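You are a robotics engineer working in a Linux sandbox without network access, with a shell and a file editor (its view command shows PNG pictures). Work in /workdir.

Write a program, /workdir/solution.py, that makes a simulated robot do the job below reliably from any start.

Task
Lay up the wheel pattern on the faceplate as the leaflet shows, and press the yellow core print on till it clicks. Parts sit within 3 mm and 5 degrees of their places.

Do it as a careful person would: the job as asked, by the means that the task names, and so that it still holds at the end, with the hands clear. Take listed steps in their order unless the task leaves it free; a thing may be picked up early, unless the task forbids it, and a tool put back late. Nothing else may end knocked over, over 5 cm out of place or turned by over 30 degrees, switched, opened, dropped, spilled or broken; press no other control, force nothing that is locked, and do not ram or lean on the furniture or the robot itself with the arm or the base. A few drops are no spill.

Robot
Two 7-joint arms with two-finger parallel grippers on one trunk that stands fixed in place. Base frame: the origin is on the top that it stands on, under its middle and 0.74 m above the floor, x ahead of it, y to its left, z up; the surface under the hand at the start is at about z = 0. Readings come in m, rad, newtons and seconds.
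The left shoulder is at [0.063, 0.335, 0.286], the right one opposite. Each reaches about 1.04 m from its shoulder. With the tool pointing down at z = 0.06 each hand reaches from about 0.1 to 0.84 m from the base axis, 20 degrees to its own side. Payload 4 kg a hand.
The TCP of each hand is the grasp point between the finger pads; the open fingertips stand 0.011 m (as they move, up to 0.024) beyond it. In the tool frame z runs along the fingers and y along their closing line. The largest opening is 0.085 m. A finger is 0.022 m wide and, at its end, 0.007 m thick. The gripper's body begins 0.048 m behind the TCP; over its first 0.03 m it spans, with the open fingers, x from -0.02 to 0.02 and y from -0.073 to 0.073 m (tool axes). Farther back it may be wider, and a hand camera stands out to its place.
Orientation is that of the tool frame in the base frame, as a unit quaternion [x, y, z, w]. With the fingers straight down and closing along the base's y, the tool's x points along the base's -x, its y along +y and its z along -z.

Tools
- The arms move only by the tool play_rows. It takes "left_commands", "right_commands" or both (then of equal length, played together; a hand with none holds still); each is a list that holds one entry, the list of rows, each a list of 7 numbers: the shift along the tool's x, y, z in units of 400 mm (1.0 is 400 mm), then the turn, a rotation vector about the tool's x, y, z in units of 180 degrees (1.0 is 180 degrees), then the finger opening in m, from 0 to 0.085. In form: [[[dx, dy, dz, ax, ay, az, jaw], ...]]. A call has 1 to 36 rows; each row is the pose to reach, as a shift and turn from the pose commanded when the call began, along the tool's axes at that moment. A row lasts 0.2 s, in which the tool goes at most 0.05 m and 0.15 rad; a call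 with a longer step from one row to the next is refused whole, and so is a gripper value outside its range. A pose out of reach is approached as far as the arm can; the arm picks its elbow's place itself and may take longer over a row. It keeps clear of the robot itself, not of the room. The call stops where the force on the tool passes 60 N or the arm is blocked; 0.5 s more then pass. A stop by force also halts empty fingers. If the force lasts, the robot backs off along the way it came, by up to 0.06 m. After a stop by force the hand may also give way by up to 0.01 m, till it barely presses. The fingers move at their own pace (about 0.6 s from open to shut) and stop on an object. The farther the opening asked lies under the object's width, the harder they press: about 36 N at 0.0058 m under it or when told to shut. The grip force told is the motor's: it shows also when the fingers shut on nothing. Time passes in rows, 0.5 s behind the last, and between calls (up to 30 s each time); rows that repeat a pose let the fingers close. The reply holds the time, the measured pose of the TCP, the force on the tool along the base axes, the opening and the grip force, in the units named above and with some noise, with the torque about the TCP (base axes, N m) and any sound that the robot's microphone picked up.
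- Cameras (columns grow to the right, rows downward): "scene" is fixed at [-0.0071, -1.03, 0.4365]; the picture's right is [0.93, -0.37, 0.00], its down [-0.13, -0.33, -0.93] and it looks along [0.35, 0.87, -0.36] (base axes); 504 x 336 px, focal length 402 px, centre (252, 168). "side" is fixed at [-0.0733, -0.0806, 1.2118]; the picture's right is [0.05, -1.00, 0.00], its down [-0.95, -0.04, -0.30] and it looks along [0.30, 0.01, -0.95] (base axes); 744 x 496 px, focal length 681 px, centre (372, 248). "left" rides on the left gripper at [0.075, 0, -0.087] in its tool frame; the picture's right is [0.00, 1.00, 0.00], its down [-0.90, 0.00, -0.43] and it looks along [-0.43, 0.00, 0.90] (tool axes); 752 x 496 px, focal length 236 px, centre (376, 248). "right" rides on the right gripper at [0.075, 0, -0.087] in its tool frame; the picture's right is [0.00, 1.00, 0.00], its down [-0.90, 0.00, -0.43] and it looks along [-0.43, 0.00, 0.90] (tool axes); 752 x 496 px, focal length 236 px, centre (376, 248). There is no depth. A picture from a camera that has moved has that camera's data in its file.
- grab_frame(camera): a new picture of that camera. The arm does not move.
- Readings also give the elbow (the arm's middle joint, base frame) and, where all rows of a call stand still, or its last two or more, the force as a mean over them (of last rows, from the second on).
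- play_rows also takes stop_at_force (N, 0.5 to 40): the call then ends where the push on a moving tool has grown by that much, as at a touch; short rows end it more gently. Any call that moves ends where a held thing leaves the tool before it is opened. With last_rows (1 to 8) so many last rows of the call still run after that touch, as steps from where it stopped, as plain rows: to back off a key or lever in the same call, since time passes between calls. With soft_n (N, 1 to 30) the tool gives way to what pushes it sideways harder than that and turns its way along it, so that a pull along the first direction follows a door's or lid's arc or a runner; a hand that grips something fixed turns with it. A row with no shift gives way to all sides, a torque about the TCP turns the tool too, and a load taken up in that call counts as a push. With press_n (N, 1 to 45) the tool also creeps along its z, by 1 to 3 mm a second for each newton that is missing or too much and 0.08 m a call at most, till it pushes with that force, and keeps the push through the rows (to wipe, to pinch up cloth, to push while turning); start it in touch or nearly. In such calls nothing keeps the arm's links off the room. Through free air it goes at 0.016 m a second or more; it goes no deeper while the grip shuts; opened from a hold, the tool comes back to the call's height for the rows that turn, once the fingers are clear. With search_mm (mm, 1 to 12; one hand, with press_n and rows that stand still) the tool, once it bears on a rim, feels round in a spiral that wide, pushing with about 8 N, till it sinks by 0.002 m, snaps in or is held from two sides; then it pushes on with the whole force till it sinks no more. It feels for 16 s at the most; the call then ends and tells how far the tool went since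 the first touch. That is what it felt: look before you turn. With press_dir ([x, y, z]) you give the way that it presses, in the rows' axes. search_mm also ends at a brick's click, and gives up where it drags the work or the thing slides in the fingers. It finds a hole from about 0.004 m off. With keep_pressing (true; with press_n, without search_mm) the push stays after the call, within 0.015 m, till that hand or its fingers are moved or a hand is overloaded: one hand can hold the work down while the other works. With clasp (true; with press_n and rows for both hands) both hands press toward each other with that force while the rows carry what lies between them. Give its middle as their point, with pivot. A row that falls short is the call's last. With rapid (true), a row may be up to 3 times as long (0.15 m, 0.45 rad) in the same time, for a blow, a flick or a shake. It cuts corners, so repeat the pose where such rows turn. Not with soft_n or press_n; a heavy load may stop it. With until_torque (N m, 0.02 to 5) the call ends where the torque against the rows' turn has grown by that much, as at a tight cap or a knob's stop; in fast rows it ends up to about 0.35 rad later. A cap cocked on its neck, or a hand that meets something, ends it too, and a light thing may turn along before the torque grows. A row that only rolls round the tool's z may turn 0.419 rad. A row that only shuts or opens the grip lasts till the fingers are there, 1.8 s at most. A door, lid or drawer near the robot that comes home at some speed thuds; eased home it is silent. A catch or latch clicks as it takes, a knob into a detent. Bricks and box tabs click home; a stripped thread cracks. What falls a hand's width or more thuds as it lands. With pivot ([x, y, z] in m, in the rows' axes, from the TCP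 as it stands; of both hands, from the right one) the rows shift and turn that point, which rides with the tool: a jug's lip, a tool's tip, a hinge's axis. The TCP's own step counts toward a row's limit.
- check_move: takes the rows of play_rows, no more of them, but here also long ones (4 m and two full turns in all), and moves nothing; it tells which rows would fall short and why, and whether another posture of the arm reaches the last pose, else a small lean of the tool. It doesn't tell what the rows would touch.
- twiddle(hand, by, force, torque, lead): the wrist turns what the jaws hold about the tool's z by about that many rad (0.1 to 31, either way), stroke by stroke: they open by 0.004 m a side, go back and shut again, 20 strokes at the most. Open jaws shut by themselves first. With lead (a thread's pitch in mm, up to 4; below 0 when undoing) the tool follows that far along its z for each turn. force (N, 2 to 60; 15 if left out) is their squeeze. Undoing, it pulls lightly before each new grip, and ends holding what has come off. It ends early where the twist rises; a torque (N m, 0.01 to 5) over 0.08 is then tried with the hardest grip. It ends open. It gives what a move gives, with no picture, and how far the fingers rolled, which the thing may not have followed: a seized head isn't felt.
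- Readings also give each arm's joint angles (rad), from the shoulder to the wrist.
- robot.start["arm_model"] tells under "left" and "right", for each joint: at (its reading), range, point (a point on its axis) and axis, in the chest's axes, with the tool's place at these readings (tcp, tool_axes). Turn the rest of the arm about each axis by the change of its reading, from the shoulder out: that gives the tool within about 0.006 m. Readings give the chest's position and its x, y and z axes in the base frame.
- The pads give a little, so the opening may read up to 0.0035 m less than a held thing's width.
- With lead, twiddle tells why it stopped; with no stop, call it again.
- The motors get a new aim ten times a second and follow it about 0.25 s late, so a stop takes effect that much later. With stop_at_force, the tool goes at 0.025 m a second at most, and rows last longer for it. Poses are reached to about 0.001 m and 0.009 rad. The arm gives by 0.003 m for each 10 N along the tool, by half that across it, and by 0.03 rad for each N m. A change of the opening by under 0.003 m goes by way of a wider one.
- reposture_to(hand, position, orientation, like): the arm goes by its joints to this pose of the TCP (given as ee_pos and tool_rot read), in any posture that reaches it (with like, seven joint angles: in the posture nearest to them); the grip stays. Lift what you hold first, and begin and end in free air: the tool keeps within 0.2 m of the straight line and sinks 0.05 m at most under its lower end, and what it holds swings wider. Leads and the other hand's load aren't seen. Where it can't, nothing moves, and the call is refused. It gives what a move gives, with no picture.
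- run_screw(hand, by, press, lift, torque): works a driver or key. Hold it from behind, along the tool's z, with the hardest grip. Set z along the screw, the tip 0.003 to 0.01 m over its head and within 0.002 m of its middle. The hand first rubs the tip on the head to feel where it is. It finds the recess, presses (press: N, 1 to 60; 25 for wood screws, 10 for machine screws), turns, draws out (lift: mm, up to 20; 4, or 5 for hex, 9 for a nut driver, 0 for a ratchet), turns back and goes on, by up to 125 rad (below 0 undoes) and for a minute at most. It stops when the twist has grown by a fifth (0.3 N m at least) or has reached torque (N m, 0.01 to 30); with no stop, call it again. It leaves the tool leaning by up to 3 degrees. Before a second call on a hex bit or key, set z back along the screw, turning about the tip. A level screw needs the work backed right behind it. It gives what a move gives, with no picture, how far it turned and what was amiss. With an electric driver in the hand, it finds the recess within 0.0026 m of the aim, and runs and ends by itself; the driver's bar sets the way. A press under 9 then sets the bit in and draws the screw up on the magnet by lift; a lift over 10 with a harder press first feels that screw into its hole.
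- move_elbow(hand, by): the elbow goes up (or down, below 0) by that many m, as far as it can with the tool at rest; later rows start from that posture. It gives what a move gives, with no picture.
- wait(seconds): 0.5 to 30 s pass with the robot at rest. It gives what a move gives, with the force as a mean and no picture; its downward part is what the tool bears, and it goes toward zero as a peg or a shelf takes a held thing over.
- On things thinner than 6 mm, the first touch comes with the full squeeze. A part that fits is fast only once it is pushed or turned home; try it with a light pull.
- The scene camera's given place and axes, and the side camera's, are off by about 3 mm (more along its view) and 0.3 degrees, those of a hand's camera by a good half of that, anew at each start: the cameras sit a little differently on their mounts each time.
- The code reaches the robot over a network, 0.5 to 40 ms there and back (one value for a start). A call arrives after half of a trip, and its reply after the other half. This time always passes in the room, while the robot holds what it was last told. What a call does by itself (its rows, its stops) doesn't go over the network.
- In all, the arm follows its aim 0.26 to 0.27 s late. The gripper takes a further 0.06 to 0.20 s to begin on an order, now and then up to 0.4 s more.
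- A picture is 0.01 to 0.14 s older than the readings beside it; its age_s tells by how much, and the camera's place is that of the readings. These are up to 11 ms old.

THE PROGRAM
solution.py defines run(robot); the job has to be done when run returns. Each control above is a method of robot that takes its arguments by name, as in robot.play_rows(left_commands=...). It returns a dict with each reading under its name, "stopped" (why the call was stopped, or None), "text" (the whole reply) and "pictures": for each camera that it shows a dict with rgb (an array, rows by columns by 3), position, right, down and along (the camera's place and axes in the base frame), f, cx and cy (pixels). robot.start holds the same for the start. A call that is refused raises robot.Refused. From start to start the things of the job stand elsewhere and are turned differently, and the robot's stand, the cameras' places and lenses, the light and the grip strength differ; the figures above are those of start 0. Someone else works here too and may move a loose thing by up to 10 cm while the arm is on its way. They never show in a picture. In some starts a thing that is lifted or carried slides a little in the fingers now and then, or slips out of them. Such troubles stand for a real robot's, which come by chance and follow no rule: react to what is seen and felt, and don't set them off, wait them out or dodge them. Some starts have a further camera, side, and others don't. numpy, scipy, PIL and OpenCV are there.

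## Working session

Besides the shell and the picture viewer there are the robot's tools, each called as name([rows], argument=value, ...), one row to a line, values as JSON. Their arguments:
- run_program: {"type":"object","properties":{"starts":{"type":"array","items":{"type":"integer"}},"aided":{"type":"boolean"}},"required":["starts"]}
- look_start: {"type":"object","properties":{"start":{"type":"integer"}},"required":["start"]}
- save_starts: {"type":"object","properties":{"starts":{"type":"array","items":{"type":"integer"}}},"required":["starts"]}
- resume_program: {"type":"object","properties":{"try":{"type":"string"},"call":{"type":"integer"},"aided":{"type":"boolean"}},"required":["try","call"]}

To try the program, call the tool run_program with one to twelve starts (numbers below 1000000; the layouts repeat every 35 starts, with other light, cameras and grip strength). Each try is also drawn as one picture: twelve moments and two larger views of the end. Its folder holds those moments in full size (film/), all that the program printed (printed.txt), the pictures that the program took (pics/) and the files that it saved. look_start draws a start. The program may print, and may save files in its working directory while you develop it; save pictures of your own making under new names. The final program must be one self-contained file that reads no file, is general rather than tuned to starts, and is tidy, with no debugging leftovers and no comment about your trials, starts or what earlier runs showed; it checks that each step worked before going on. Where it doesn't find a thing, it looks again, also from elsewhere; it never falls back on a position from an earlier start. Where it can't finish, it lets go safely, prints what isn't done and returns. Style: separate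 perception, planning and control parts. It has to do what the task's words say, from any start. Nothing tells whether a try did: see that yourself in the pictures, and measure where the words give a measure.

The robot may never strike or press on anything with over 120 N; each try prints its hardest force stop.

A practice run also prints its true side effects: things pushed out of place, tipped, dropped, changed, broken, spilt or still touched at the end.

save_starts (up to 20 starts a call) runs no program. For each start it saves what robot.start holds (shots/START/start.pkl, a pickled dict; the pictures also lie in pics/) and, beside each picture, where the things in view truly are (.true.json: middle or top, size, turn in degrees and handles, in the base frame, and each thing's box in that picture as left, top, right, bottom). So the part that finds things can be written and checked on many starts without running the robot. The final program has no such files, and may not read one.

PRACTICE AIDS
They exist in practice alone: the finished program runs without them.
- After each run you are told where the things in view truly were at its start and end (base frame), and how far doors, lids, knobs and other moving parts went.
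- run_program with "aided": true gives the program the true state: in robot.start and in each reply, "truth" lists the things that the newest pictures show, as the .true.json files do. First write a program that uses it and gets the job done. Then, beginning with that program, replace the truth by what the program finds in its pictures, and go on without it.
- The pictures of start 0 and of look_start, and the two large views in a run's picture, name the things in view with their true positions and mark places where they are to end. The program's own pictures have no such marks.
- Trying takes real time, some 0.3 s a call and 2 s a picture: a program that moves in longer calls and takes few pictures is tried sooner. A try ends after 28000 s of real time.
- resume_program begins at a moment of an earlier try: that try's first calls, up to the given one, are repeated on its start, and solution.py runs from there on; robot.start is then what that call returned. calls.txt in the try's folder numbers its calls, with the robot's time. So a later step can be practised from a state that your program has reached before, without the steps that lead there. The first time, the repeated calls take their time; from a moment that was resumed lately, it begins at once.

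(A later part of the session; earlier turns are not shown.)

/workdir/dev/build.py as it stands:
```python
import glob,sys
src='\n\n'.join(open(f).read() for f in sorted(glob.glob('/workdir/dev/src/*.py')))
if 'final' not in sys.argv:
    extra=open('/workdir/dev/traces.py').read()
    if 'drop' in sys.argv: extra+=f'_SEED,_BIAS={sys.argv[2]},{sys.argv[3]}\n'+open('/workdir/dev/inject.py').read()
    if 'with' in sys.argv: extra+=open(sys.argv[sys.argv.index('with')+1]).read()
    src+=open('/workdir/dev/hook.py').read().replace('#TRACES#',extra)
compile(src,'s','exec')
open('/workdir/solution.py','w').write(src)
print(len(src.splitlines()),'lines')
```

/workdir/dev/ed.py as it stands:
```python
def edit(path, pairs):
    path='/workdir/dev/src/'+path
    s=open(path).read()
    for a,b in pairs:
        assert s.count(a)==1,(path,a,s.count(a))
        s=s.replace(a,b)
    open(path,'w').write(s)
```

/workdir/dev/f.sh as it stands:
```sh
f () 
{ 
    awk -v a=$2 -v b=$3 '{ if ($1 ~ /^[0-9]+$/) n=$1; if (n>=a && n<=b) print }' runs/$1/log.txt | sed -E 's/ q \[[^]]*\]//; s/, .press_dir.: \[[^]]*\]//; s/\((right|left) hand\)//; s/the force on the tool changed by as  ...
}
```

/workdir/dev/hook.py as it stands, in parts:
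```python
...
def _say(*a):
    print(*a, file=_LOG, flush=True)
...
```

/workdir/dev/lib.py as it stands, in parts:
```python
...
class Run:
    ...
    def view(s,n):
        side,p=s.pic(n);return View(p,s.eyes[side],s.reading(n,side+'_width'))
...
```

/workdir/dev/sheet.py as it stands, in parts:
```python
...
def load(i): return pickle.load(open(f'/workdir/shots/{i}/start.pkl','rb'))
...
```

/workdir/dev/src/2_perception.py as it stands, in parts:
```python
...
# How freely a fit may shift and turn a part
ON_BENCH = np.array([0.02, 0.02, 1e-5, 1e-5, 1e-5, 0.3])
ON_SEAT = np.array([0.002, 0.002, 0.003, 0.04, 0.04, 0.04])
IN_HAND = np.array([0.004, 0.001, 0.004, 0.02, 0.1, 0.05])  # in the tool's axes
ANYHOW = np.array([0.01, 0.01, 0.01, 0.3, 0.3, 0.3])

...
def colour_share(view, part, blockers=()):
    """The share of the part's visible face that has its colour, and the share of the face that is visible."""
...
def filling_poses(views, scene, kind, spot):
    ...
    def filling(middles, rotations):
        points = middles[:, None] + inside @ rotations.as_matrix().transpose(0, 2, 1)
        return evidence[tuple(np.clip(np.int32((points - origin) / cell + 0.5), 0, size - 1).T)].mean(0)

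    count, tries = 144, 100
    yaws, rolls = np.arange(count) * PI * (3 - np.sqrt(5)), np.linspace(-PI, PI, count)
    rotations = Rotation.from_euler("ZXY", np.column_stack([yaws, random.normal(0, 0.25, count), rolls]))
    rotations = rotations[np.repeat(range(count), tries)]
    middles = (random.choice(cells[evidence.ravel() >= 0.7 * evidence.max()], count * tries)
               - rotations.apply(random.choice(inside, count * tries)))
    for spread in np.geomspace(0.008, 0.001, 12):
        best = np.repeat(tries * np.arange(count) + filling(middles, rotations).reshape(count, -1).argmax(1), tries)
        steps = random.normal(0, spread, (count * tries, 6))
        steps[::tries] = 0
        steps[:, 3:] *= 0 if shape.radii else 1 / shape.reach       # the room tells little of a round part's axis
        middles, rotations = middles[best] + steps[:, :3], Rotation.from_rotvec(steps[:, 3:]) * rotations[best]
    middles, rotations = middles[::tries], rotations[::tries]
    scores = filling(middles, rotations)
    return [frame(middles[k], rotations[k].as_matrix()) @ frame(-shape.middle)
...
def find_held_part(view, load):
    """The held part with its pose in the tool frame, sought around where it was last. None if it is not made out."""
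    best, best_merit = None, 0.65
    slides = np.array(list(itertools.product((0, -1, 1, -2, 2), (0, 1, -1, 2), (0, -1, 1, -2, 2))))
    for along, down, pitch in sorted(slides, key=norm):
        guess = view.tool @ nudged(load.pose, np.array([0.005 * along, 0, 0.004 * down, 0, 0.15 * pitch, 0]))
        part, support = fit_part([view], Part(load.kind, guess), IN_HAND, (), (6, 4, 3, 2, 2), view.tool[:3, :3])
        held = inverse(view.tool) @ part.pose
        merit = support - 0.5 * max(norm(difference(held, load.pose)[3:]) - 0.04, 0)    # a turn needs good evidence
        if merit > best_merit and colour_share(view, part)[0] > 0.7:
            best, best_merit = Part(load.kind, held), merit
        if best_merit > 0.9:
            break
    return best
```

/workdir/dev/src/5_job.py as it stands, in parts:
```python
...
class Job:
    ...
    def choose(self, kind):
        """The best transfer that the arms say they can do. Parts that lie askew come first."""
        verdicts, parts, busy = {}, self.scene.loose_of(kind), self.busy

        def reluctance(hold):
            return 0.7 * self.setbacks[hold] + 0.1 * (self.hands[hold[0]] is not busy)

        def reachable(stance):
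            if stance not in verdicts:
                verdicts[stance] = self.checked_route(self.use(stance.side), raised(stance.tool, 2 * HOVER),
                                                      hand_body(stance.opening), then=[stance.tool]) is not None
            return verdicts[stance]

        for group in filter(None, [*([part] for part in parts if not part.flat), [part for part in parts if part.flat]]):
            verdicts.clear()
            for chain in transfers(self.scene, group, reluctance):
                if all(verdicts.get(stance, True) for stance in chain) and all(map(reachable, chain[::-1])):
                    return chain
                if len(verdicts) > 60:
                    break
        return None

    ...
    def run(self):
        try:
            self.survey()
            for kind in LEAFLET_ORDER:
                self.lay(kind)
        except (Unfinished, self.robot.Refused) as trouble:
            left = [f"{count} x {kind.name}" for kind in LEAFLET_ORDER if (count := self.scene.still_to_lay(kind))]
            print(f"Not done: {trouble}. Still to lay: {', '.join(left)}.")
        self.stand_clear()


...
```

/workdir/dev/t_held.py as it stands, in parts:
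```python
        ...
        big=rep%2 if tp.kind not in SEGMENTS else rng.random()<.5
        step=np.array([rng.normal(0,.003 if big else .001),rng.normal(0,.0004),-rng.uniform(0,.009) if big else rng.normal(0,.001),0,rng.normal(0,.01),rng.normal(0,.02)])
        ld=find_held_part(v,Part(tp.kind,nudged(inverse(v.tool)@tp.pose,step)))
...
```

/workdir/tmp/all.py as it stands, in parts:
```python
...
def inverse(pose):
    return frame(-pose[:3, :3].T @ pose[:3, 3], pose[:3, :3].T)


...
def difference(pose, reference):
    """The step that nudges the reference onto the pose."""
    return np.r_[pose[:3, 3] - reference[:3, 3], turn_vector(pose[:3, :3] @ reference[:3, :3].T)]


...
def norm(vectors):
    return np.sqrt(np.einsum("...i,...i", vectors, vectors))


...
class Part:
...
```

View /workdir/tmp/c4.png

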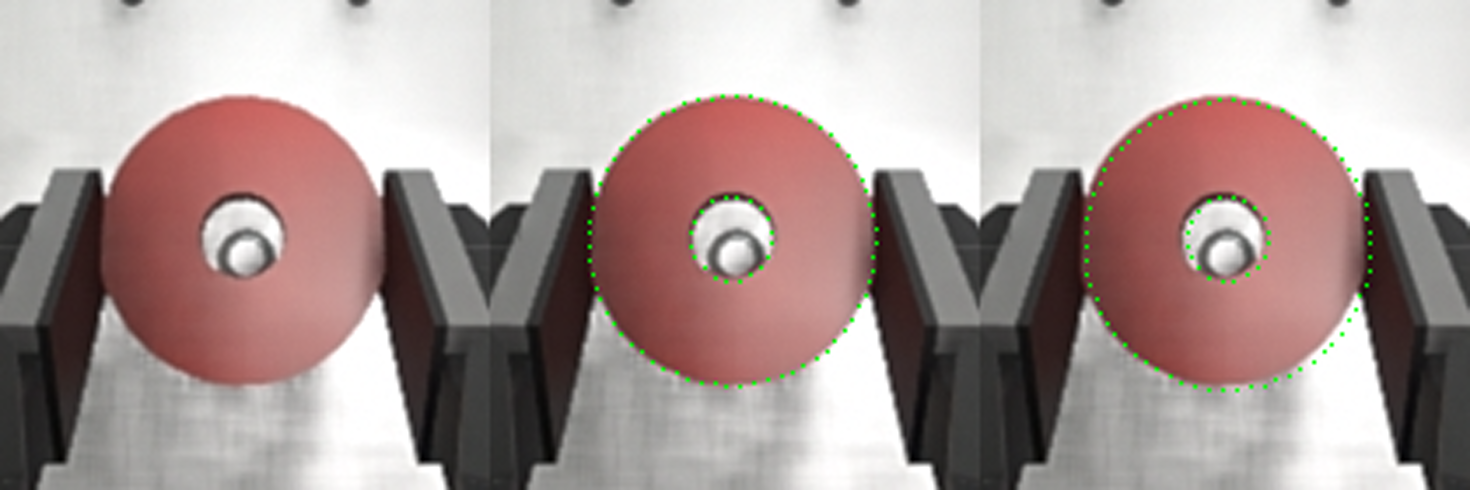

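```bash
cd /workdir/dev; sed -i 's/^IN_HAND = np.array(\[0.004, 0.001, 0.004, 0.02, 0.1, 0.05\])  # in/IN_HAND = np.array([0.004, 0.001, 0.004, 0.015, 0.015, 0.05])                           # in/' src/2_perception.py; grep -n "^IN_HAND" src/2_perception.py
sed -i 's/rng.normal(0,.01),rng.normal(0,.02)/rng.normal(0,.05 if big and tp.kind in SEGMENTS else .005),rng.normal(0,.02)/' t_held.py; python t_held.py
```

```text
237:IN_HAND = np.array([0.004, 0.001, 0.004, 0.015, 0.015, 0.05])                           # in the tool's axes
off 017_start55 323 core print [-3.1808 -3.2322 -1.5443] 8.6 1.0
off 017_start55 323 core print [-2.9169 -2.7113 -0.5701] 8.4 1.0
off 019_start80 63 low hub [ 0.8844 -1.8176  0.3786] 8.5 0.97
off 019_start80 63 low hub [ 0.8015 -1.8857  0.3093] 8.9 0.97
off 019_start80 63 low hub [ 0.8459 -1.8204  0.3704] 8.5 0.97
off 019_start80 63 low hub [ 0.6953 -1.8024  0.4511] 8.5 0.97
low hub 140 mean [0.8123 0.4075 0.6488] max [2.049  1.7073 8.9345]
pine segment 143 mean [0.7919 0.2912 0.3404] max [1.8894 0.8445 1.543 ]
spoke cross 144 mean [0.8412 0.5847 0.4596] max [1.8362 1.7765 1.0662]
mahogany segment 143 mean [0.7811 0.5334 0.4156] max [1.9629 1.552  1.333 ]
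tall hub 144 mean [0.7169 0.5846 0.349 ] max [1.8943 2.1057 1.1027]
core print 144 mean [0.8009 0.4242 0.4463] max [4.5348 1.5443 8.6243]
cpu 277.193502385
```

```bash
cd /workdir/dev; python - <<'EOF'
from ed import edit
edit('2_perception.py',[('''        held = inverse(view.tool) @ part.pose
        merit = support - 0.5 * max(norm(difference(held, load.pose)[3:]) - 0.04, 0)    # a turn needs good evidence
        if merit > best_merit and colour_share(view, part)[0] > 0.7:
            best, best_merit = Part(load.kind, held), merit
''','''        merit = support - 0.15 * bool(pitch)                # one view tells a tilt badly, so it must win clearly
        if merit > best_merit and colour_share(view, part)[0] > 0.7:
            best, best_merit = Part(load.kind, inverse(view.tool) @ part.pose), merit
'''),('''ON_BENCH = np.array([0.02, 0.02, 1e-5, 1e-5, 1e-5, 0.3])
ON_SEAT = np.array([0.002, 0.002, 0.003, 0.04, 0.04, 0.04])
IN_HAND = np.array([0.004, 0.001, 0.004, 0.015, 0.015, 0.05])                           # in the tool's axes
''','''ON_BENCH = np.array([0.02, 0.02, 1e-5, 1e-5, 1e-5, 0.3])
ON_SEAT = np.array([0.002, 0.002, 0.003, 0.04, 0.04, 0.04])
IN_HAND = np.array([0.004, 0.001, 0.004, 0.015, 0.015, 0.05])       # in the tool's axes
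''')])
edit('5_job.py',[('''        for group in filter(None, [*([part] for part in parts if not part.flat), [part for part in parts if part.flat]]):
''','''        askew, flat = [[part] for part in parts if not part.flat], [part for part in parts if part.flat]
        for group in filter(None, [*askew, flat]):
''')])
EOF
python t_held.py; python lint.py
```

```text
low hub 140 mean [0.7836 0.4117 0.414 ] max [1.5462 1.7073 1.2002]
pine segment 143 mean [0.7923 0.2866 0.3428] max [1.8894 0.8445 1.3756]
spoke cross 144 mean [0.8412 0.5847 0.4596] max [1.8362 1.7765 1.0662]
mahogany segment 143 mean [0.7943 0.5456 0.4665] max [1.9629 2.3407 3.1564]
tall hub 144 mean [0.7169 0.5846 0.349 ] max [1.8943 2.1057 1.1027]
core print 144 mean [0.7449 0.4108 0.3297] max [1.4225 1.3001 0.9043]
cpu 300.97741809900003
unused ['_', '__init__']
[]
```

```bash
cd /workdir/dev; python - <<'EOF'
from ed import edit
edit('2_perception.py',[('''    middles = (random.choice(cells[evidence.ravel() >= 0.7 * evidence.max()], count * tries)
               - rotations.apply(random.choice(inside, count * tries)))
''','''    likeliest = cells[evidence.ravel() >= evidence.max() - 0.3 * abs(evidence.max())]
    middles = random.choice(likeliest, count * tries) - rotations.apply(random.choice(inside, count * tries))
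''')])
edit('5_job.py',[('''        except (Unfinished, self.robot.Refused) as trouble:
''','''        except Exception as trouble:                        # whatever stops the job, the hands must end safely
''')])
s=open('hook.py').read()
if '_lay=' not in s:
    s=s.replace('#TRACES#','''_lay=Job.lay
def _lay2(j,k):
    try: _lay(j,k)
    except Exception: _say(_tb.format_exc()); raise
Job.lay=_lay2
#TRACES#''')
    open('hook.py','w').write(s)
EOF
cd ..; python dev/lint.py; python dev/build.py
```

```text
unused ['_', '__init__']
[]
1970 lines
```

run_program(starts=[92,93,94,105,106,107,108,109,110,111,112,113], aided=true)

```text
start 92: the program ran to its end; ended at 624 s after 356 calls; force stops 0; side effects: none; picture: runs/020_start92/film.png
truly, at the start (base frame, m): notched pine segment middle [0.172, 0.111, 0.012], turned -60.0 degrees; mahogany segment middle [0.151, -0.034, 0.012], turned 110.0 degrees; notched pine segment middle [0.256, 0.274, 0.012], turned -23.0 degrees; mahogany segment middle [0.179, -0.184, 0.012], turned -168.0 degrees; notched pine segment middle [0.379, 0.245, 0.012], turned -3.0 degrees; mahogany segment middle [0.317, -0.142, 0.012], turned 137.0 degrees; notched pine segment middle [0.462, 0.229, 0.012], turned -179.0 degrees; mahogany segment middle [0.542, -0.325, 0.012], turned -166.0 degrees; spoke cross middle [0.506, 0.474, 0.006], turned 45.0 degrees; low hub middle [0.402, -0.299, 0.006], turned -159.0 degrees; tall hub middle [0.372, -0.39, 0.012], turned -36.0 degrees; core print middle [0.489, -0.074, 0.014], turned -141.0 degrees; mahogany plank middle [0.7, -0.462, 0.039], turned -92.0 degrees; leaflet middle [0.663, 0.009, 0.133], turned -90.0 degrees; mahogany plank middle [0.7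, -0.47, 0.013], turned -87.0 degrees
truly, at the end (base frame, m): notched pine segment middle [0.35, -0.027, 0.04], turned -90.0 degrees; mahogany segment middle [0.405, 0.104, 0.064], turned 45.0 degrees; notched pine segment middle [0.35, 0.126, 0.04], turned 90.0 degrees; mahogany segment middle [0.405, -0.004, 0.064], turned -45.0 degrees; notched pine segment middle [0.427, 0.05, 0.04], turned 0.0 degrees; mahogany segment middle [0.295, 0.104, 0.064], turned 135.0 degrees; notched pine segment middle [0.273, 0.05, 0.04], turned -180.0 degrees; mahogany segment middle [0.296, -0.005, 0.064], turned -134.0 degrees; spoke cross middle [0.351, 0.05, 0.046], turned 0.0 degrees; low hub middle [0.35, 0.049, 0.034], turned -149.0 degrees; tall hub middle [0.35, 0.049, 0.064], turned -20.0 degrees; core print middle [0.35, 0.05, 0.09], turned -143.0 degrees

start 93: the program ran to its end; ended at 626 s after 342 calls; force stops 0; side effects: none; picture: runs/020_start93/film.png
truly, at the start (base frame, m): notched pine segment middle [0.157, 0.21, 0.012], turned -164.0 degrees; mahogany segment middle [0.106, -0.123, 0.012], turned -68.0 degrees; notched pine segment middle [0.272, 0.208, 0.012], turned 1.0 degrees; mahogany segment middle [0.411, -0.198, 0.012], turned 1.0 degrees; notched pine segment middle [0.388, 0.201, 0.012], turned 12.0 degrees; mahogany segment middle [0.518, -0.451, 0.012], turned 116.0 degrees; notched pine segment middle [0.484, 0.259, 0.012], turned 1.0 degrees; mahogany segment middle [0.606, -0.302, 0.012], turned 102.0 degrees; spoke cross middle [0.347, 0.422, 0.006], turned -101.0 degrees; low hub middle [0.497, -0.141, 0.006], turned -86.0 degrees; tall hub middle [0.352, -0.4, 0.012], turned 28.0 degrees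; core print middle [0.227, -0.317, 0.014], turned 31.0 degrees; leaflet middle [0.646, -0.002, 0.133], turned -86.0 degrees
truly, at the end (base frame, m): notched pine segment middle [0.273, 0.0, 0.04], turned 180.0 degrees; mahogany segment middle [0.404, 0.054, 0.064], turned 45.0 degrees; notched pine segment middle [0.35, -0.077, 0.04], turned -90.0 degrees; mahogany segment middle [0.404, -0.054, 0.064], turned -45.0 degrees; notched pine segment middle [0.35, 0.077, 0.04], turned 90.0 degrees; mahogany segment middle [0.296, 0.054, 0.064], turned 135.0 degrees; notched pine segment middle [0.427, -0.001, 0.04], turned 0.0 degrees; mahogany segment middle [0.296, -0.054, 0.064], turned -134.0 degrees; spoke cross middle [0.349, 0.0, 0.046], turned -90.0 degrees; low hub middle [0.35, 0.0, 0.034], turned -85.0 degrees; tall hub middle [0.35, 0.0, 0.064], turned 27.0 degrees; core print middle [0.35, 0.0, 0.09], turned 32.0 degrees

start 94: the program ran to its end; ended at 674 s after 374 calls; force stops 0; side effects: none; picture: runs/020_start94/film.png
truly, at the start (base frame, m): notched pine segment middle [0.141, -0.189, 0.012], turned -32.0 degrees; mahogany segment middle [0.245, -0.366, 0.012], turned 169.0 degrees; notched pine segment middle [0.382, -0.014, 0.012], turned 10.0 degrees; mahogany segment middle [0.166, -0.625, 0.012], turned -141.0 degrees; notched pine segment middle [0.222, 0.235, 0.012], turned -60.0 degrees; mahogany segment middle [0.442, -0.451, 0.012], turned 140.0 degrees; notched pine segment middle [0.123, -0.019, 0.012], turned -15.0 degrees; mahogany segment middle [0.505, -0.63, 0.012], turned 38.0 degrees; spoke cross middle [0.425, 0.243, 0.006], turned 61.0 degrees; low hub middle [0.375, -0.582, 0.006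], turned 153.0 degrees; tall hub middle [0.564, -0.457, 0.012], turned -86.0 degrees; core print middle [0.272, -0.521, 0.014], turned 29.0 degrees; leaflet middle [0.638, -0.144, 0.133], turned -90.0 degrees
truly, at the end (base frame, m): notched pine segment middle [0.35, -0.123, 0.04], turned 90.0 degrees; mahogany segment middle [0.296, -0.254, 0.064], turned -135.0 degrees; notched pine segment middle [0.427, -0.201, 0.04], turned 0.0 degrees; mahogany segment middle [0.404, -0.254, 0.064], turned -45.0 degrees; notched pine segment middle [0.35, -0.277, 0.04], turned -90.0 degrees; mahogany segment middle [0.296, -0.145, 0.064], turned 135.0 degrees; notched pine segment middle [0.273, -0.2, 0.04], turned -180.0 degrees; mahogany segment middle [0.404, -0.146, 0.064], turned 45.0 degrees; spoke cross middle [0.35, -0.2, 0.046], turned 90.0 degrees; low hub middle [0.35, -0.2, 0.034], turned 152.0 degrees; tall hub middle [0.35, -0.2, 0.064], turned -86.0 degrees; core print middle [0.35, -0.2, 0.09], turned 33.0 degrees; flange clip middle [0.35, 0.98, 0.022], turned -90.0 degrees

start 105: the program ran to its end; ended at 620 s after 338 calls; force stops 0; side effects: none; picture: runs/020_start105/film.png
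truly, at the start (base frame, m): notched pine segment middle [0.193, 0.179, 0.012], turned -75.0 degrees; mahogany segment middle [0.255, -0.328, 0.012], turned 2.0 degrees; notched pine segment middle [0.331, 0.108, 0.012], turned 0.0 degrees; mahogany segment middle [0.38, -0.299, 0.012], turned 23.0 degrees; notched pine segment middle [0.407, 0.128, 0.012], turned 1.0 degrees; mahogany segment middle [0.495, -0.3, 0.012], turned 180.0 degrees; notched pine segment middle [0.498, 0.083, 0.012], turned -1.0 degrees; mahogany segment middle [0.247, -0.493, 0.012], turned 127.0 degrees; spoke cross middle [0.377, 0.399, 0.006], turned 123.0 degrees; low hub middle [0.365, -0.421, 0.006], turned 18.0 degrees; tall hub middle [0.222, -0.165, 0.012], turned 19.0 degrees; core print middle [0.468, -0.45, 0.014], turned -71.0 degrees; leaflet middle [0.659, -0.1, 0.133], turned -90.0 degrees; mahogany plank middle [0.7, -0.612, 0.039], turned -92.0 degrees; mahogany plank middle [0.7, -0.62, 0.013], turned -87.0 degrees
truly, at the end (base frame, m): notched pine segment middle [0.273, -0.1, 0.04], turned -180.0 degrees; mahogany segment middle [0.404, -0.046, 0.064], turned 45.0 degrees; notched pine segment middle [0.35, -0.177, 0.04], turned -90.0 degrees; mahogany segment middle [0.296, -0.046, 0.064], turned 135.0 degrees; notched pine segment middle [0.427, -0.1, 0.04], turned 0.0 degrees; mahogany segment middle [0.296, -0.155, 0.064], turned -135.0 degrees; notched pine segment middle [0.35, -0.023, 0.04], turned 90.0 degrees; mahogany segment middle [0.404, -0.155, 0.064], turned -45.0 degrees; spoke cross middle [0.35, -0.1, 0.046], turned 90.0 degrees; low hub middle [0.349, -0.1, 0.034], turned 16.0 degrees; tall hub middle [0.35, -0.099, 0.064], turned 50.0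 degrees; core print middle [0.35, -0.1, 0.09], turned -70.0 degrees

start 106: the program ran to its end; ended at 583 s after 346 calls; force stops 0; side effects: none; picture: runs/020_start106/film.png
truly, at the start (base frame, m): notched pine segment middle [0.268, 0.022, 0.012], turned -17.0 degrees; mahogany segment middle [0.092, -0.508, 0.012], turned 147.0 degrees; notched pine segment middle [0.113, -0.086, 0.012], turned -167.0 degrees; mahogany segment middle [0.29, -0.384, 0.012], turned 31.0 degrees; notched pine segment middle [0.395, 0.026, 0.012], turned 175.0 degrees; mahogany segment middle [0.44, -0.703, 0.012], turned 136.0 degrees; notched pine segment middle [0.499, -0.039, 0.012], turned -1.0 degrees; mahogany segment middle [0.507, -0.433, 0.012], turned -7.0 degrees; spoke cross middle [0.431, 0.285, 0.006], turned -151.0 degrees; low hub middle [0.497, -0.267, 0.006], turned -41.0 degrees; tall hub middle [0.311, -0.5, 0.012], turned 87.0 degrees; core print middle [0.311, -0.56, 0.014], turned 110.0 degrees; leaflet middle [0.659, -0.196, 0.133], turned -90.0 degrees
truly, at the end (base frame, m): notched pine segment middle [0.426, -0.2, 0.04], turned 0.0 degrees; mahogany segment middle [0.295, -0.254, 0.064], turned -135.0 degrees; notched pine segment middle [0.274, -0.199, 0.04], turned -180.0 degrees; mahogany segment middle [0.404, -0.146, 0.064], turned 45.0 degrees; notched pine segment middle [0.35, -0.123, 0.04], turned 90.0 degrees; mahogany segment middle [0.295, -0.146, 0.064], turned 135.0 degrees; notched pine segment middle [0.35, -0.276, 0.04], turned -90.0 degrees; mahogany segment middle [0.404, -0.254, 0.064], turned -45.0 degrees; spoke cross middle [0.35, -0.199, 0.046], turned 180.0 degrees; low hub middle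 [0.351, -0.2, 0.034], turned -42.0 degrees; tall hub middle [0.35, -0.2, 0.064], turned 102.0 degrees; core print middle [0.35, -0.2, 0.09], turned 110.0 degrees; flange clip middle [0.35, 0.98, 0.022], turned -90.0 degrees

start 107: the program ran to its end; ended at 681 s after 393 calls; force stops 0; side effects: none; picture: runs/020_start107/film.png
truly, at the start (base frame, m): notched pine segment middle [0.272, 0.204, 0.012], turned -21.0 degrees; mahogany segment middle [0.222, -0.092, 0.012], turned 5.0 degrees; notched pine segment middle [0.498, 0.073, 0.012], turned -8.0 degrees; mahogany segment middle [0.343, -0.201, 0.012], turned -32.0 degrees; notched pine segment middle [0.41, 0.211, 0.012], turned 4.0 degrees; mahogany segment middle [0.48, -0.385, 0.012], turned -3.0 degrees; notched pine segment middle [0.593, 0.321, 0.012], turned -52.0 degrees; mahogany segment middle [0.541, -0.241, 0.012], turned -98.0 degrees; spoke cross middle [0.251, 0.431, 0.006], turned -59.0 degrees; low hub middle [0.234, -0.357, 0.006], turned -85.0 degrees; tall hub middle [0.214, -0.21, 0.012], turned -168.0 degrees; core print middle [0.474, -0.089, 0.014], turned 44.0 degrees; leaflet middle [0.663, 0.023, 0.133], turned -90.0 degrees; mahogany plank middle [0.7, -0.512, 0.039], turned -92.0 degrees; mahogany plank middle [0.7, -0.52, 0.013], turned -87.0 degrees
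truly, at the end (base frame, m): notched pine segment middle [0.349, -0.077, 0.04], turned -90.0 degrees; mahogany segment middle [0.405, 0.054, 0.064], turned 45.0 degrees; notched pine segment middle [0.426, -0.001, 0.04], turned 0.0 degrees; mahogany segment middle [0.404, -0.055, 0.064], turned -45.0 degrees; notched pine segment middle [0.351, 0.076, 0.04], turned 90.0 degrees; mahogany segment middle [0.296, 0.054, 0.064], turned 135.0 degrees; notched pine segment middle [0.274, 0.001, 0.04], turned -180.0 degrees; mahogany segment middle [0.296, -0.055, 0.064], turned -135.0 degrees; spoke cross middle [0.35, 0.0, 0.046], turned -91.0 degrees; low hub middle [0.349, 0.0, 0.034], turned -70.0 degrees; tall hub middle [0.35, -0.001, 0.064], turned -168.0 degrees; core print middle [0.35, 0.0, 0.09], turned 44.0 degrees

start 108: the program ran to its end; ended at 691 s after 373 calls; force stops 0; side effects: none; picture: runs/020_start108/film.png
truly, at the start (base frame, m): notched pine segment middle [0.054, 0.155, 0.012], turned 156.0 degrees; mahogany segment middle [0.389, -0.421, 0.012], turned 128.0 degrees; notched pine segment middle [0.192, 0.308, 0.012], turned -6.0 degrees; mahogany segment middle [0.204, -0.181, 0.012], turned -166.0 degrees; notched pine segment middle [0.37, 0.306, 0.012], turned 31.0 degrees; mahogany segment middle [0.297, -0.139, 0.012], turned -2.0 degrees; notched pine segment middle [0.386, 0.122, 0.012], turned 177.0 degrees; mahogany segment middle [0.402, -0.179, 0.012], turned 2.0 degrees; spoke cross middle [0.436, 0.542, 0.006], turned -83.0 degrees; low hub middle [0.094, -0.228, 0.006], turned 174.0 degrees; tall hub middle [0.131, -0.058, 0.012], turned -160.0 degrees; core print middle [0.283, -0.314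, 0.014], turned -41.0 degrees; leaflet middle [0.555, 0.039, 0.133], turned -90.0 degrees; mahogany plank middle [0.6, -0.462, 0.039], turned -92.0 degrees; mahogany plank middle [0.6, -0.47, 0.013], turned -87.0 degrees
truly, at the end (base frame, m): notched pine segment middle [0.25, 0.127, 0.04], turned 90.0 degrees; mahogany segment middle [0.196, -0.004, 0.064], turned -135.0 degrees; notched pine segment middle [0.25, -0.027, 0.04], turned -90.0 degrees; mahogany segment middle [0.196, 0.104, 0.064], turned 135.0 degrees; notched pine segment middle [0.327, 0.05, 0.04], turned 0.0 degrees; mahogany segment middle [0.305, 0.104, 0.064], turned 45.0 degrees; notched pine segment middle [0.173, 0.05, 0.04], turned -180.0 degrees; mahogany segment middle [0.305, -0.004, 0.064], turned -45.0 degrees; spoke cross middle [0.25, 0.05, 0.046], turned -90.0 degrees; low hub middle [0.251, 0.05, 0.034], turned -155.0 degrees; tall hub middle [0.25, 0.049, 0.064], turned -161.0 degrees; core print middle [0.25, 0.05, 0.09], turned -37.0 degrees

start 109: the program ran to its end; ended at 584 s after 330 calls; force stops 0; side effects: none; picture: runs/020_start109/film.png
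truly, at the start (base frame, m): notched pine segment middle [0.201, 0.344, 0.012], turned -17.0 degrees; mahogany segment middle [0.147, 0.002, 0.012], turned 3.0 degrees; notched pine segment middle [0.314, 0.419, 0.012], turned -168.0 degrees; mahogany segment middle [0.278, -0.045, 0.012], turned -8.0 degrees; notched pine segment middle [0.413, 0.406, 0.012], turned 4.0 degrees; mahogany segment middle [0.393, -0.006, 0.012], turned -23.0 degrees; notched pine segment middle [0.598, 0.475, 0.012], turned -124.0 degrees; mahogany segment middle [0.549, -0.104, 0.012], turned -90.0 degrees; spoke cross middle [0.263, 0.648, 0.006], turned -115.0 degrees; low hub middle [0.128, -0.194, 0.006], turned 71.0 degrees; tall hub middle [0.396, -0.261, 0.012], turned 87.0 degrees; core print middle [0.571, -0.17, 0.014], turned -2.0 degrees; leaflet middle [0.637, 0.176, 0.133], turned -97.0 degrees
truly, at the end (base frame, m): notched pine segment middle [0.273, 0.2, 0.04], turned -180.0 degrees; mahogany segment middle [0.296, 0.254, 0.064], turned 135.0 degrees; notched pine segment middle [0.35, 0.277, 0.04], turned 90.0 degrees; mahogany segment middle [0.404, 0.254, 0.064], turned 45.0 degrees; notched pine segment middle [0.35, 0.123, 0.04], turned -90.0 degrees; mahogany segment middle [0.404, 0.145, 0.064], turned -45.0 degrees; notched pine segment middle [0.426, 0.2, 0.04], turned 0.0 degrees; mahogany segment middle [0.296, 0.145, 0.064], turned -135.0 degrees; spoke cross middle [0.35, 0.2, 0.046], turned -90.0 degrees; low hub middle [0.35, 0.2, 0.034], turned 71.0 degrees; tall hub middle [0.35, 0.199, 0.064], turned 86.0 degrees; core print middle [0.35, 0.2, 0.09], turned -1.0 degrees

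start 110: the program ran to its end; ended at 656 s after 366 calls; force stops 0; side effects: none; picture: runs/020_start110/film.png
truly, at the start (base frame, m): notched pine segment middle [0.164, 0.212, 0.012], turned -9.0 degrees; mahogany segment middle [0.215, -0.331, 0.012], turned 90.0 degrees; notched pine segment middle [0.48, -0.084, 0.012], turned 177.0 degrees; mahogany segment middle [0.188, 0.029, 0.012], turned -158.0 degrees; notched pine segment middle [0.38, 0.189, 0.012], turned -9.0 degrees; mahogany segment middle [0.549, -0.361, 0.012], turned -77.0 degrees; notched pine segment middle [0.478, 0.116, 0.012], turned -6.0 degrees; mahogany segment middle [0.209, -0.47, 0.012], turned 98.0 degrees; spoke cross middle [0.26, 0.487, 0.006], turned -59.0 degrees; low hub middle [0.385, -0.136, 0.006], turned -93.0 degrees; tall hub middle [0.345, -0.351, 0.012], turned -17.0 degrees; core print middle [0.078, -0.141, 0.014], turned -48.0 degrees; leaflet middle [0.659, 0.0, 0.133], turned -90.0 degrees
truly, at the end (base frame, m): notched pine segment middle [0.35, 0.077, 0.04], turned 90.0 degrees; mahogany segment middle [0.405, 0.054, 0.064], turned 45.0 degrees; notched pine segment middle [0.273, 0.0, 0.04], turned 180.0 degrees; mahogany segment middle [0.295, 0.054, 0.064], turned 135.0 degrees; notched pine segment middle [0.35, -0.077, 0.04], turned -90.0 degrees; mahogany segment middle [0.404, -0.055, 0.064], turned -45.0 degrees; notched pine segment middle [0.427, 0.0, 0.04], turned 0.0 degrees; mahogany segment middle [0.296, -0.055, 0.064], turned -135.0 degrees; spoke cross middle [0.349, 0.0, 0.046], turned -90.0 degrees; low hub middle [0.35, -0.001, 0.034], turned -93.0 degrees; tall hub middle [0.35, -0.001, 0.064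], turned -18.0 degrees; core print middle [0.35, 0.0, 0.09], turned -49.0 degrees

start 111: the program ran to its end; ended at 634 s after 361 calls; force stops 0; side effects: none; picture: runs/020_start111/film.png
truly, at the start (base frame, m): notched pine segment middle [-0.008, 0.545, 0.012], turned 138.0 degrees; mahogany segment middle [0.007, 0.137, 0.012], turned 165.0 degrees; notched pine segment middle [0.2, 0.516, 0.012], turned -13.0 degrees; mahogany segment middle [0.111, 0.194, 0.012], turned 4.0 degrees; notched pine segment middle [0.293, 0.49, 0.012], turned 2.0 degrees; mahogany segment middle [0.304, 0.093, 0.012], turned 4.0 degrees; notched pine segment middle [0.473, 0.518, 0.012], turned -9.0 degrees; mahogany segment middle [0.383, 0.072, 0.012], turned -1.0 degrees; spoke cross middle [0.403, 0.747, 0.006], turned 3.0 degrees; low hub middle [0.181, -0.022, 0.006], turned -130.0 degrees; tall hub middle [0.371, -0.043, 0.012], turned -1.0 degrees; core print middle [0.376, -0.146, 0.014], turned 175.0 degrees; leaflet middle [0.533, 0.169, 0.133], turned -88.0 degrees
truly, at the end (base frame, m): notched pine segment middle [0.251, 0.377, 0.04], turned 90.0 degrees; mahogany segment middle [0.196, 0.245, 0.064], turned -135.0 degrees; notched pine segment middle [0.25, 0.223, 0.04], turned -90.0 degrees; mahogany segment middle [0.195, 0.354, 0.064], turned 135.0 degrees; notched pine segment middle [0.327, 0.299, 0.04], turned 0.0 degrees; mahogany segment middle [0.304, 0.354, 0.064], turned 45.0 degrees; notched pine segment middle [0.173, 0.3, 0.04], turned 180.0 degrees; mahogany segment middle [0.304, 0.245, 0.064], turned -45.0 degrees; spoke cross middle [0.25, 0.3, 0.046], turned 0.0 degrees; low hub middle [0.25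, 0.3, 0.034], turned -129.0 degrees; tall hub middle [0.25, 0.3, 0.064], turned 2.0 degrees; core print middle [0.25, 0.3, 0.09], turned 176.0 degrees

start 112: the program ran to its end; ended at 614 s after 334 calls; force stops 0; side effects: none; picture: runs/020_start112/film.png
truly, at the start (base frame, m): notched pine segment middle [0.198, 0.139, 0.012], turned 19.0 degrees; mahogany segment middle [0.15, -0.077, 0.012], turned -69.0 degrees; notched pine segment middle [0.177, 0.309, 0.012], turned -1.0 degrees; mahogany segment middle [0.292, -0.077, 0.012], turned 8.0 degrees; notched pine segment middle [0.332, 0.334, 0.012], turned -172.0 degrees; mahogany segment middle [0.39, -0.119, 0.012], turned 10.0 degrees; notched pine segment middle [0.428, 0.283, 0.012], turned -175.0 degrees; mahogany segment middle [0.484, -0.114, 0.012], turned -2.0 degrees; spoke cross middle [0.312, 0.567, 0.006], turned -84.0 degrees; low hub middle [0.358, -0.305, 0.006], turned 75.0 degrees; tall hub middle [0.143, -0.256, 0.012], turned -60.0 degrees; core print middle [0.507, -0.234, 0.014], turned 73.0 degrees; leaflet middle [0.652, 0.142, 0.133], turned -93.0 degrees
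truly, at the end (base frame, m): notched pine segment middle [0.35, 0.023, 0.04], turned -90.0 degrees; mahogany segment middle [0.296, 0.045, 0.064], turned -135.0 degrees; notched pine segment middle [0.427, 0.1, 0.04], turned 0.0 degrees; mahogany segment middle [0.404, 0.155, 0.064], turned 45.0 degrees; notched pine segment middle [0.35, 0.177, 0.04], turned 90.0 degrees; mahogany segment middle [0.296, 0.155, 0.064], turned 135.0 degrees; notched pine segment middle [0.273, 0.1, 0.04], turned -180.0 degrees; mahogany segment middle [0.405, 0.046, 0.064], turned -45.0 degrees; spoke cross middle [0.35, 0.1, 0.046], turned -90.0 degrees; low hub middle [0.35, 0.1, 0.034], turned 74.0 degrees; tall hub middle [0.35, 0.1, 0.064], turned -28.0 degrees; core print middle [0.35, 0.1, 0.09], turned 72.0 degrees

start 113: the program ran to its end; ended at 667 s after 379 calls; force stops 0; side effects: none; picture: runs/020_start113/film.png
truly, at the start (base frame, m): notched pine segment middle [0.167, 0.163, 0.012], turned 20.0 degrees; mahogany segment middle [0.2, -0.054, 0.012], turned -15.0 degrees; notched pine segment middle [0.295, 0.305, 0.012], turned -32.0 degrees; mahogany segment middle [0.326, -0.227, 0.012], turned -3.0 degrees; notched pine segment middle [0.462, 0.246, 0.012], turned -14.0 degrees; mahogany segment middle [0.403, -0.157, 0.012], turned 2.0 degrees; notched pine segment middle [0.519, 0.453, 0.012], turned -3.0 degrees; mahogany segment middle [0.498, -0.184, 0.012], turned -8.0 degrees; spoke cross middle [0.255, 0.508, 0.006], turned 81.0 degrees; low hub middle [0.512, -0.344, 0.006], turned -1.0 degrees; tall hub middle [0.286, -0.405, 0.012], turned 170.0 degrees; core print middle [0.172, -0.204, 0.014], turned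 72.0 degrees; leaflet middle [0.649, 0.142, 0.133], turned -85.0 degrees
truly, at the end (base frame, m): notched pine segment middle [0.273, 0.05, 0.04], turned 180.0 degrees; mahogany segment middle [0.405, 0.104, 0.064], turned 45.0 degrees; notched pine segment middle [0.35, 0.127, 0.04], turned 90.0 degrees; mahogany segment middle [0.296, -0.005, 0.064], turned -135.0 degrees; notched pine segment middle [0.426, 0.049, 0.04], turned -1.0 degrees; mahogany segment middle [0.405, -0.005, 0.064], turned -45.0 degrees; notched pine segment middle [0.351, -0.027, 0.04], turned -90.0 degrees; mahogany segment middle [0.296, 0.104, 0.064], turned 135.0 degrees; spoke cross middle [0.351, 0.049, 0.046], turned 90.0 degrees; low hub middle [0.35, 0.049, 0.034], turned -6.0 degrees; tall hub middle [0.351, 0.05, 0.064], turned 167.0 degrees; core print middle [0.35, 0.05, 0.09], turned 72.0 degrees
```

```bash
cd /workdir; python dev/events.py 020
```

```text
== 020_start92 calls 356 t 624.4 searches 1 
   149 pine seg find_held_part [0.0s] [-0.2  0.4  4.4  0.2 -0.5 -0.4]
   271 mahogany 271 play l 28  t 488.0 [0.3136, -0.1104, 0.1123] w 0.0263 F [0.7, 0.4, 0.7] stopped in row 16 : the held thing left the tool; the commanded pose is now the measured one
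   284 mahogany find_stray_part [5.3s] (([ 0.278, -0.13 ]), 3, ('maho 0.272,-0.139,-117', 'support', 1.0))
   284 mahogany search [6.5s] ('mahogany segment', 'maho 0.272,-0.139,-117')
   322 tall hub find_held_part [0.0s] [-4.   0.1 -0.   0.1 -1.1 -0. ]
== 020_start93 calls 342 t 625.6 searches 1 
   43 low hub pick_up [0.4s] False
   131 pine seg find_held_part [0.0s] [-1.8  0.4  4.2 -0.1  0.2  2.3]
== 020_start94 calls 374 t 673.8 searches 0 
   149 pine seg find_stray_part [4.6s] (([0.648, 0.009]), 3, None)
   161 pine seg find_stray_part [4.9s] (([ 0.122, -0.033]), 3, ('pine 0.122,-0.019,-15', 'support', 0.99))
   161 pine seg search [12.3s] ('pine segment', 'pine 0.122,-0.019,-15')
   161 pine seg choose [10.1s] ('pine segment', [('left', 2.5, ([ 0.123, -0.043,  0.029]), ([-79.,   0.,  40.])), ('left', 0.7, ([0.411, 0.049, 0.029]), ([70.,  0., 40.])), ('left', 0.3, ([0.39 , 0.04 , 0.027]), ([-109.,    0.,    0.])), ('left', 0.4, ([ 0.264, -0.2  ,  0.055]), ([-21.,   0.,   0.]))], 1.2)
   178 pine seg set_down [2.2s] done
== 020_start105 calls 338 t 620.3 searches 0 
   286 mahogany search [0.4s] ('tall hub', 'tall 0.222,-0.165,-0')
== 020_start106 calls 346 t 583.4 searches 0 
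   193 mahogany 193 play r 5  t 350.4 [0.4312, -0.6971, 0.078] w 0.0261 F [-0.5, -0.4, 1.4] stopped in row 2 : the held thing left the tool; the commanded pose is now the measured one
   205 mahogany find_stray_part [5.7s] (([ 0.441, -0.694]), 3, ('maho 0.434,-0.699,136', 'support', 1.0))
   205 mahogany search [7.4s] ('mahogany segment', 'maho 0.290,-0.383,31; maho 0.092,-0.507,147; maho 0.506,-0.433,-7; maho 0.434,-0.699,136')
== 020_start107 calls 393 t 681.5 searches 5 
   68 pine seg pick_up [0.7s] False
   104 pine seg 104 play r 5  t 212.5 [0.2827, 0.202, 0.0761] w 0.0259 F [0.2, 0.2, 0.0] stopped in row 1 : the held thing left the tool; the commanded pose is now the measured one
   116 pine seg find_stray_part [5.4s] (([0.272, 0.218]), 3, ('pine 0.272,0.211,-22', 'support', 0.98))
   116 pine seg search [6.6s] ('pine segment', 'pine 0.594,0.321,-52; pine 0.492,0.246,21; pine 0.272,0.211,-22')
   205 spoke cr thread [0.1s] (False, 'height', 3.9, 'off', ([-0.4,  0.7,  3.9,  0.5,  0.7, -0.1]))
   259 mahogany find_held_part [0.7s] [-0.7  0.6 10.4  0.1 -1.2 -0.2]
   303 mahogany 303 play r 5  t 540.8 [0.2333, -0.1096, 0.077] w 0.0259 F [0.0, 0.9, -0.5] stopped in row 5 : the held thing left the tool; the commanded pose is now the measured one
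   316 mahogany find_stray_part [5.2s] (([ 0.226, -0.088]), 3, ('maho 0.224,-0.093,5', 'support', 0.99))
   316 mahogany search [6.3s] ('mahogany segment', 'maho 0.224,-0.093,5')
   329 mahogany find_held_part [0.2s] [-0.5  0.7  7.7 -0.3 -1.9 -0.8]
== 020_start108 calls 373 t 691.4 searches 2 
   45 low hub pick_up [1.4s] False
   263 mahogany 263 play r 3 {'press_n': 5, 'search_mm': 4} t 506.1 [0.3106, -0.0109, 0.079] w 0.0368 F [-6.2, 3.7, 5.0]  {'the right tool went since the first touch': [0.0002, -0.0005, -0.0001]}
   334 core pri pick_up [0.3s] False
   346 core pri find_stray_part [2.2s] (([ 0.326, -0.232]), 3, ('core 0.320,-0.240,-95', 'support', 0.97))
   346 core pri search [3.1s] ('core print', 'core 0.320,-0.240,0')
== 020_start109 calls 330 t 583.5 searches 0 
   44 low hub pick_up [0.5s] False
== 020_start110 calls 366 t 655.5 searches 0 
   43 low hub pick_up [0.6s] False
   271 mahogany find_stray_part [17.2s] (([ 0.736, -0.352]), 3, None)
   286 mahogany find_stray_part [5.5s] (([0.184, 0.05 ]), 3, ('maho 0.188,0.028,-158', 'support', 0.99))
   286 mahogany search [24.9s] ('mahogany segment', 'maho 0.188,0.028,-158')
== 020_start111 calls 361 t 633.8 searches 1 
   44 low hub pick_up [1.1s] False
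   220 mahogany 220 play l 5  t 387.7 [0.3942, 0.0715, 0.078] w 0.0258 F [0.3, -0.1, -0.4] stopped in row 5 : the held thing left the tool; the commanded pose is now the measured one
   233 mahogany find_stray_part [5.4s] (([0.39 , 0.078]), 3, ('maho 0.384,0.072,0', 'support', 0.92))
   233 mahogany search [6.6s] ('mahogany segment', 'maho 0.008,0.136,165; maho 0.113,0.194,4; maho 0.384,0.072,0')
   272 mahogany find_held_part [0.0s] [-1.3  0.2  4.5 -0.5  2.3 -1. ]
== 020_start112 calls 334 t 614.1 searches 1 
== 020_start113 calls 379 t 666.8 searches 0 
   146 pine seg 146 play r 28  t 282.7 [0.1965, 0.1436, 0.1103] w 0.0259 F [-0.7, -0.3, 0.7] stopped in row 8 : the held thing left the tool; the commanded pose is now the measured one
   159 pine seg find_stray_part [5.7s] (([0.164, 0.153]), 3, ('pine 0.164,0.151,24', 'support', 1.0))
   159 pine seg search [6.9s] ('pine segment', 'pine 0.164,0.151,24')
   289 mahogany 289 play r 5  t 514.2 [0.5068, -0.1851, 0.0771] w 0.0256 F [-0.3, 0.2, 0.1] stopped in row 5 : the held thing left the tool; the commanded pose is now the measured one
   302 mahogany find_stray_part [4.8s] (([ 0.499, -0.178]), 3, ('maho 0.496,-0.184,-10', 'support', 1.0))
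   302 mahogany search [5.8s] ('mahogany segment', 'maho 0.496,-0.184,-10')
   329 mahogany search [0.4s] ('tall hub', 'tall 0.286,-0.405,0')
```

```bash
cd /workdir; . dev/f.sh; f 020_start107 197 222 200; python - <<'EOF'
import pickle
rec=pickle.load(open('/workdir/runs/020_start107/rec.pkl','rb'))
for n in range(190,222):
    a,k,r=rec[n]
    if a=='grab_frame': print(n,[(t['name'][:8],t['centre'],t['yaw'],t.get('tilt')) for t in r['truth'] if t['centre'][2]>.03 and 'leaf' not in t['name'] and 'plank' not in t['name']])
EOF
```

```text
  197 play l 26  t 378.2 [0.3529, -0.0041, 0.14] w 0.0473 F [0.1, 0.0, -1.3]  
  198 pic left
find_held_part [0.1s] [-0.1  0.1  1.1 -0.9  0.  -0.5]
  200 play l 4  t 379.8 [0.3532, -0.0029, 0.1224] w 0.0473 F [0.1, -0.9, 0.4]  
  201 play l 13 {'stop_at_force': 3} t 382.9 [0.3523, -0.0026, 0.1079] w 0.0473 F [-0.4, -0.2, -1.0]  
  202 play l 26 {'press_n': 5, 'soft_n': 1.5} t 388.6 [0.3528, -0.0026, 0.0739] w 0.0469 F [0.1, 0.4, 2.7]  
  203 play l 7 {'press_n': 5, 'soft_n': 1.5} t 390.6 [0.353, -0.0026, 0.0729] w 0.0469 F [-0.5, 1.2, 3.5]  
  204 play l 23 {'press_n': 5} t 395.7 [0.3527, -0.0028, 0.0704] w 0.0469 F [-1.9, -0.3, 2.7]  
  205 play l 5 {'press_n': 5, 'soft_n': 1.5} t 397.2 [0.3527, -0.0027, 0.0702] w 0.0469 F [-1.2, 0.8, 5.2]  
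thread [0.1s] (False, 'height', 3.9, 'off', ([-0.4,  0.7,  3.9,  0.5,  0.7, -0.1]))
  206 play l 4  t 398.6 [0.3523, -0.0029, 0.0708] w 0.0469 F [0.6, 0.8, 0.9]  
  207 play l 16  t 402.3 [0.3518, -0.0022, 0.1405] w 0.0469 F [-0.2, 0.1, -0.4]  
  209 play l 4  t 403.6 [0.3529, -0.0029, 0.1399] w 0.0469 F [0.4, -0.7, -1.2]  
  210 pic left
find_held_part [0.1s] [-0.5  0.2  0.2 -0.8 -2.4  0.2]
  212 play l 4  t 405.1 [0.3531, -0.0032, 0.1217] w 0.0469 F [-0.2, 1.2, -0.9]  
  213 play l 12 {'stop_at_force': 3} t 407.5 [0.352, -0.0028, 0.1136] w 0.0469 F [-1.0, -0.1, -0.9] stopped in row 9 : FORCE
  214 play l 4 {'press_n': 5, 'soft_n': 1.5} t 408.8 [0.3521, -0.0025, 0.1102] w 0.0469 F [-1.8, 0.7, -0.7]  
  215 play l 27 {'press_n': 5, 'soft_n': 1.5} t 414.7 [0.3518, -0.0026, 0.0661] w 0.0469 F [-1.0, 1.7, 4.5]  
thread [0.0s] (True, 'height', -0.5, 'off', ([-0.7,  0.5, -0.5, -0.9,  0.4, -0.1]))
  216 play l 4  t 416.0 [0.3513, -0.0016, 0.0662] w 0.0469 F [-0.1, 0.5, 3.2]  
  217 play l 4  t 417.4 [0.3518, -0.0014, 0.0662] w 0.0469 F [-2.0, -1.2, 0.4]  
  218 play l 3  t 418.7 [0.3522, -0.0011, 0.0662] w 0.0617 F [1.0, -0.6, 0.3]  
  219 play l 6  t 420.4 [0.3515, -0.0014, 0.1315] w 0.0617 F [-0.4, -0.1, 0.4]  
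  220 pic left
confirm_seat [0.1s] (True, 'spoke cross', 'support', 0.81, ([ 0.9,  0.1,  1.1,  0.5, -0.3, -0.6]))
seat [0.9s] True
  222 play l 34  t 431.2 [0.2703, 0.7058, 0.3509] w 0.0617 F [-0.3, 0.2, -0.1]  
choose [3.3s] ('mahogany segment', [('right', 0.2, ([ 0.353, -0.205,  0.027]), ([36., -0.,  0.])), ('right', 0.3, ([ 0.411, -0.061,  0.079]), ([8., 0., 0.]))], 0.0)
191 [('notched ', [0.35, -0.077, 0.04], -90.0, 0), ('notched ', [0.427, 0.0, 0.04], 0.0, 0), ('notched ', [0.351, 0.076, 0.04], 90.0, 0), ('notched ', [0.273, -0.001, 0.04], 180.0, 0), ('low hub', [0.349, 0.0, 0.034], -70.0, 0)]
198 [('notched ', [0.35, -0.077, 0.04], -90.0, 0), ('notched ', [0.427, 0.0, 0.04], 0.0, 0), ('notched ', [0.351, 0.076, 0.04], 90.0, 0), ('notched ', [0.273, -0.001, 0.04], 180.0, 0), ('spoke cr', [0.351, -0.002, 0.12], -90.0, 0), ('low hub', [0.349, 0.0, 0.034], -70.0, 0)]
210 [('notched ', [0.349, -0.077, 0.04], -90.0, 0), ('notched ', [0.426, 0.0, 0.04], 0.0, 0), ('notched ', [0.351, 0.076, 0.04], 90.0, 0), ('notched ', [0.274, 0.001, 0.04], -180.0, 0), ('spoke cr', [0.351, -0.001, 0.12], -90.0, 3), ('low hub', [0.349, 0.0, 0.034], -70.0, 0)]
220 [('notched ', [0.349, -0.077, 0.04], -90.0, 0), ('notched ', [0.426, -0.001, 0.04], 0.0, 0), ('notched ', [0.351, 0.076, 0.04], 90.0, 0), ('notched ', [0.274, 0.001, 0.04], -180.0, 0), ('spoke cr', [0.351, 0.0, 0.046], -91.0, 0), ('low hub', [0.349, 0.0, 0.034], -70.0, 0)]
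```

```bash
cd /workdir && python dev/lint.py; python dev/build.py final && wc -l solution.py && grep -n "open(\|pickle\|log.txt\|rec.pkl\|truth\|hook\|import " solution.py && python -c "import solution; print('ok')"
```

```text
unused ['_', '__init__']
[]
1893 lines
1893 solution.py
9:import functools
10:import itertools
11:from collections import Counter
12:from dataclasses import dataclass, field, replace
14:import cv2
15:import numpy as np
16:from scipy.ndimage import gaussian_filter, gaussian_filter1d, map_coordinates, maximum_filter1d
17:from scipy.spatial.transform import Rotation
ok
```

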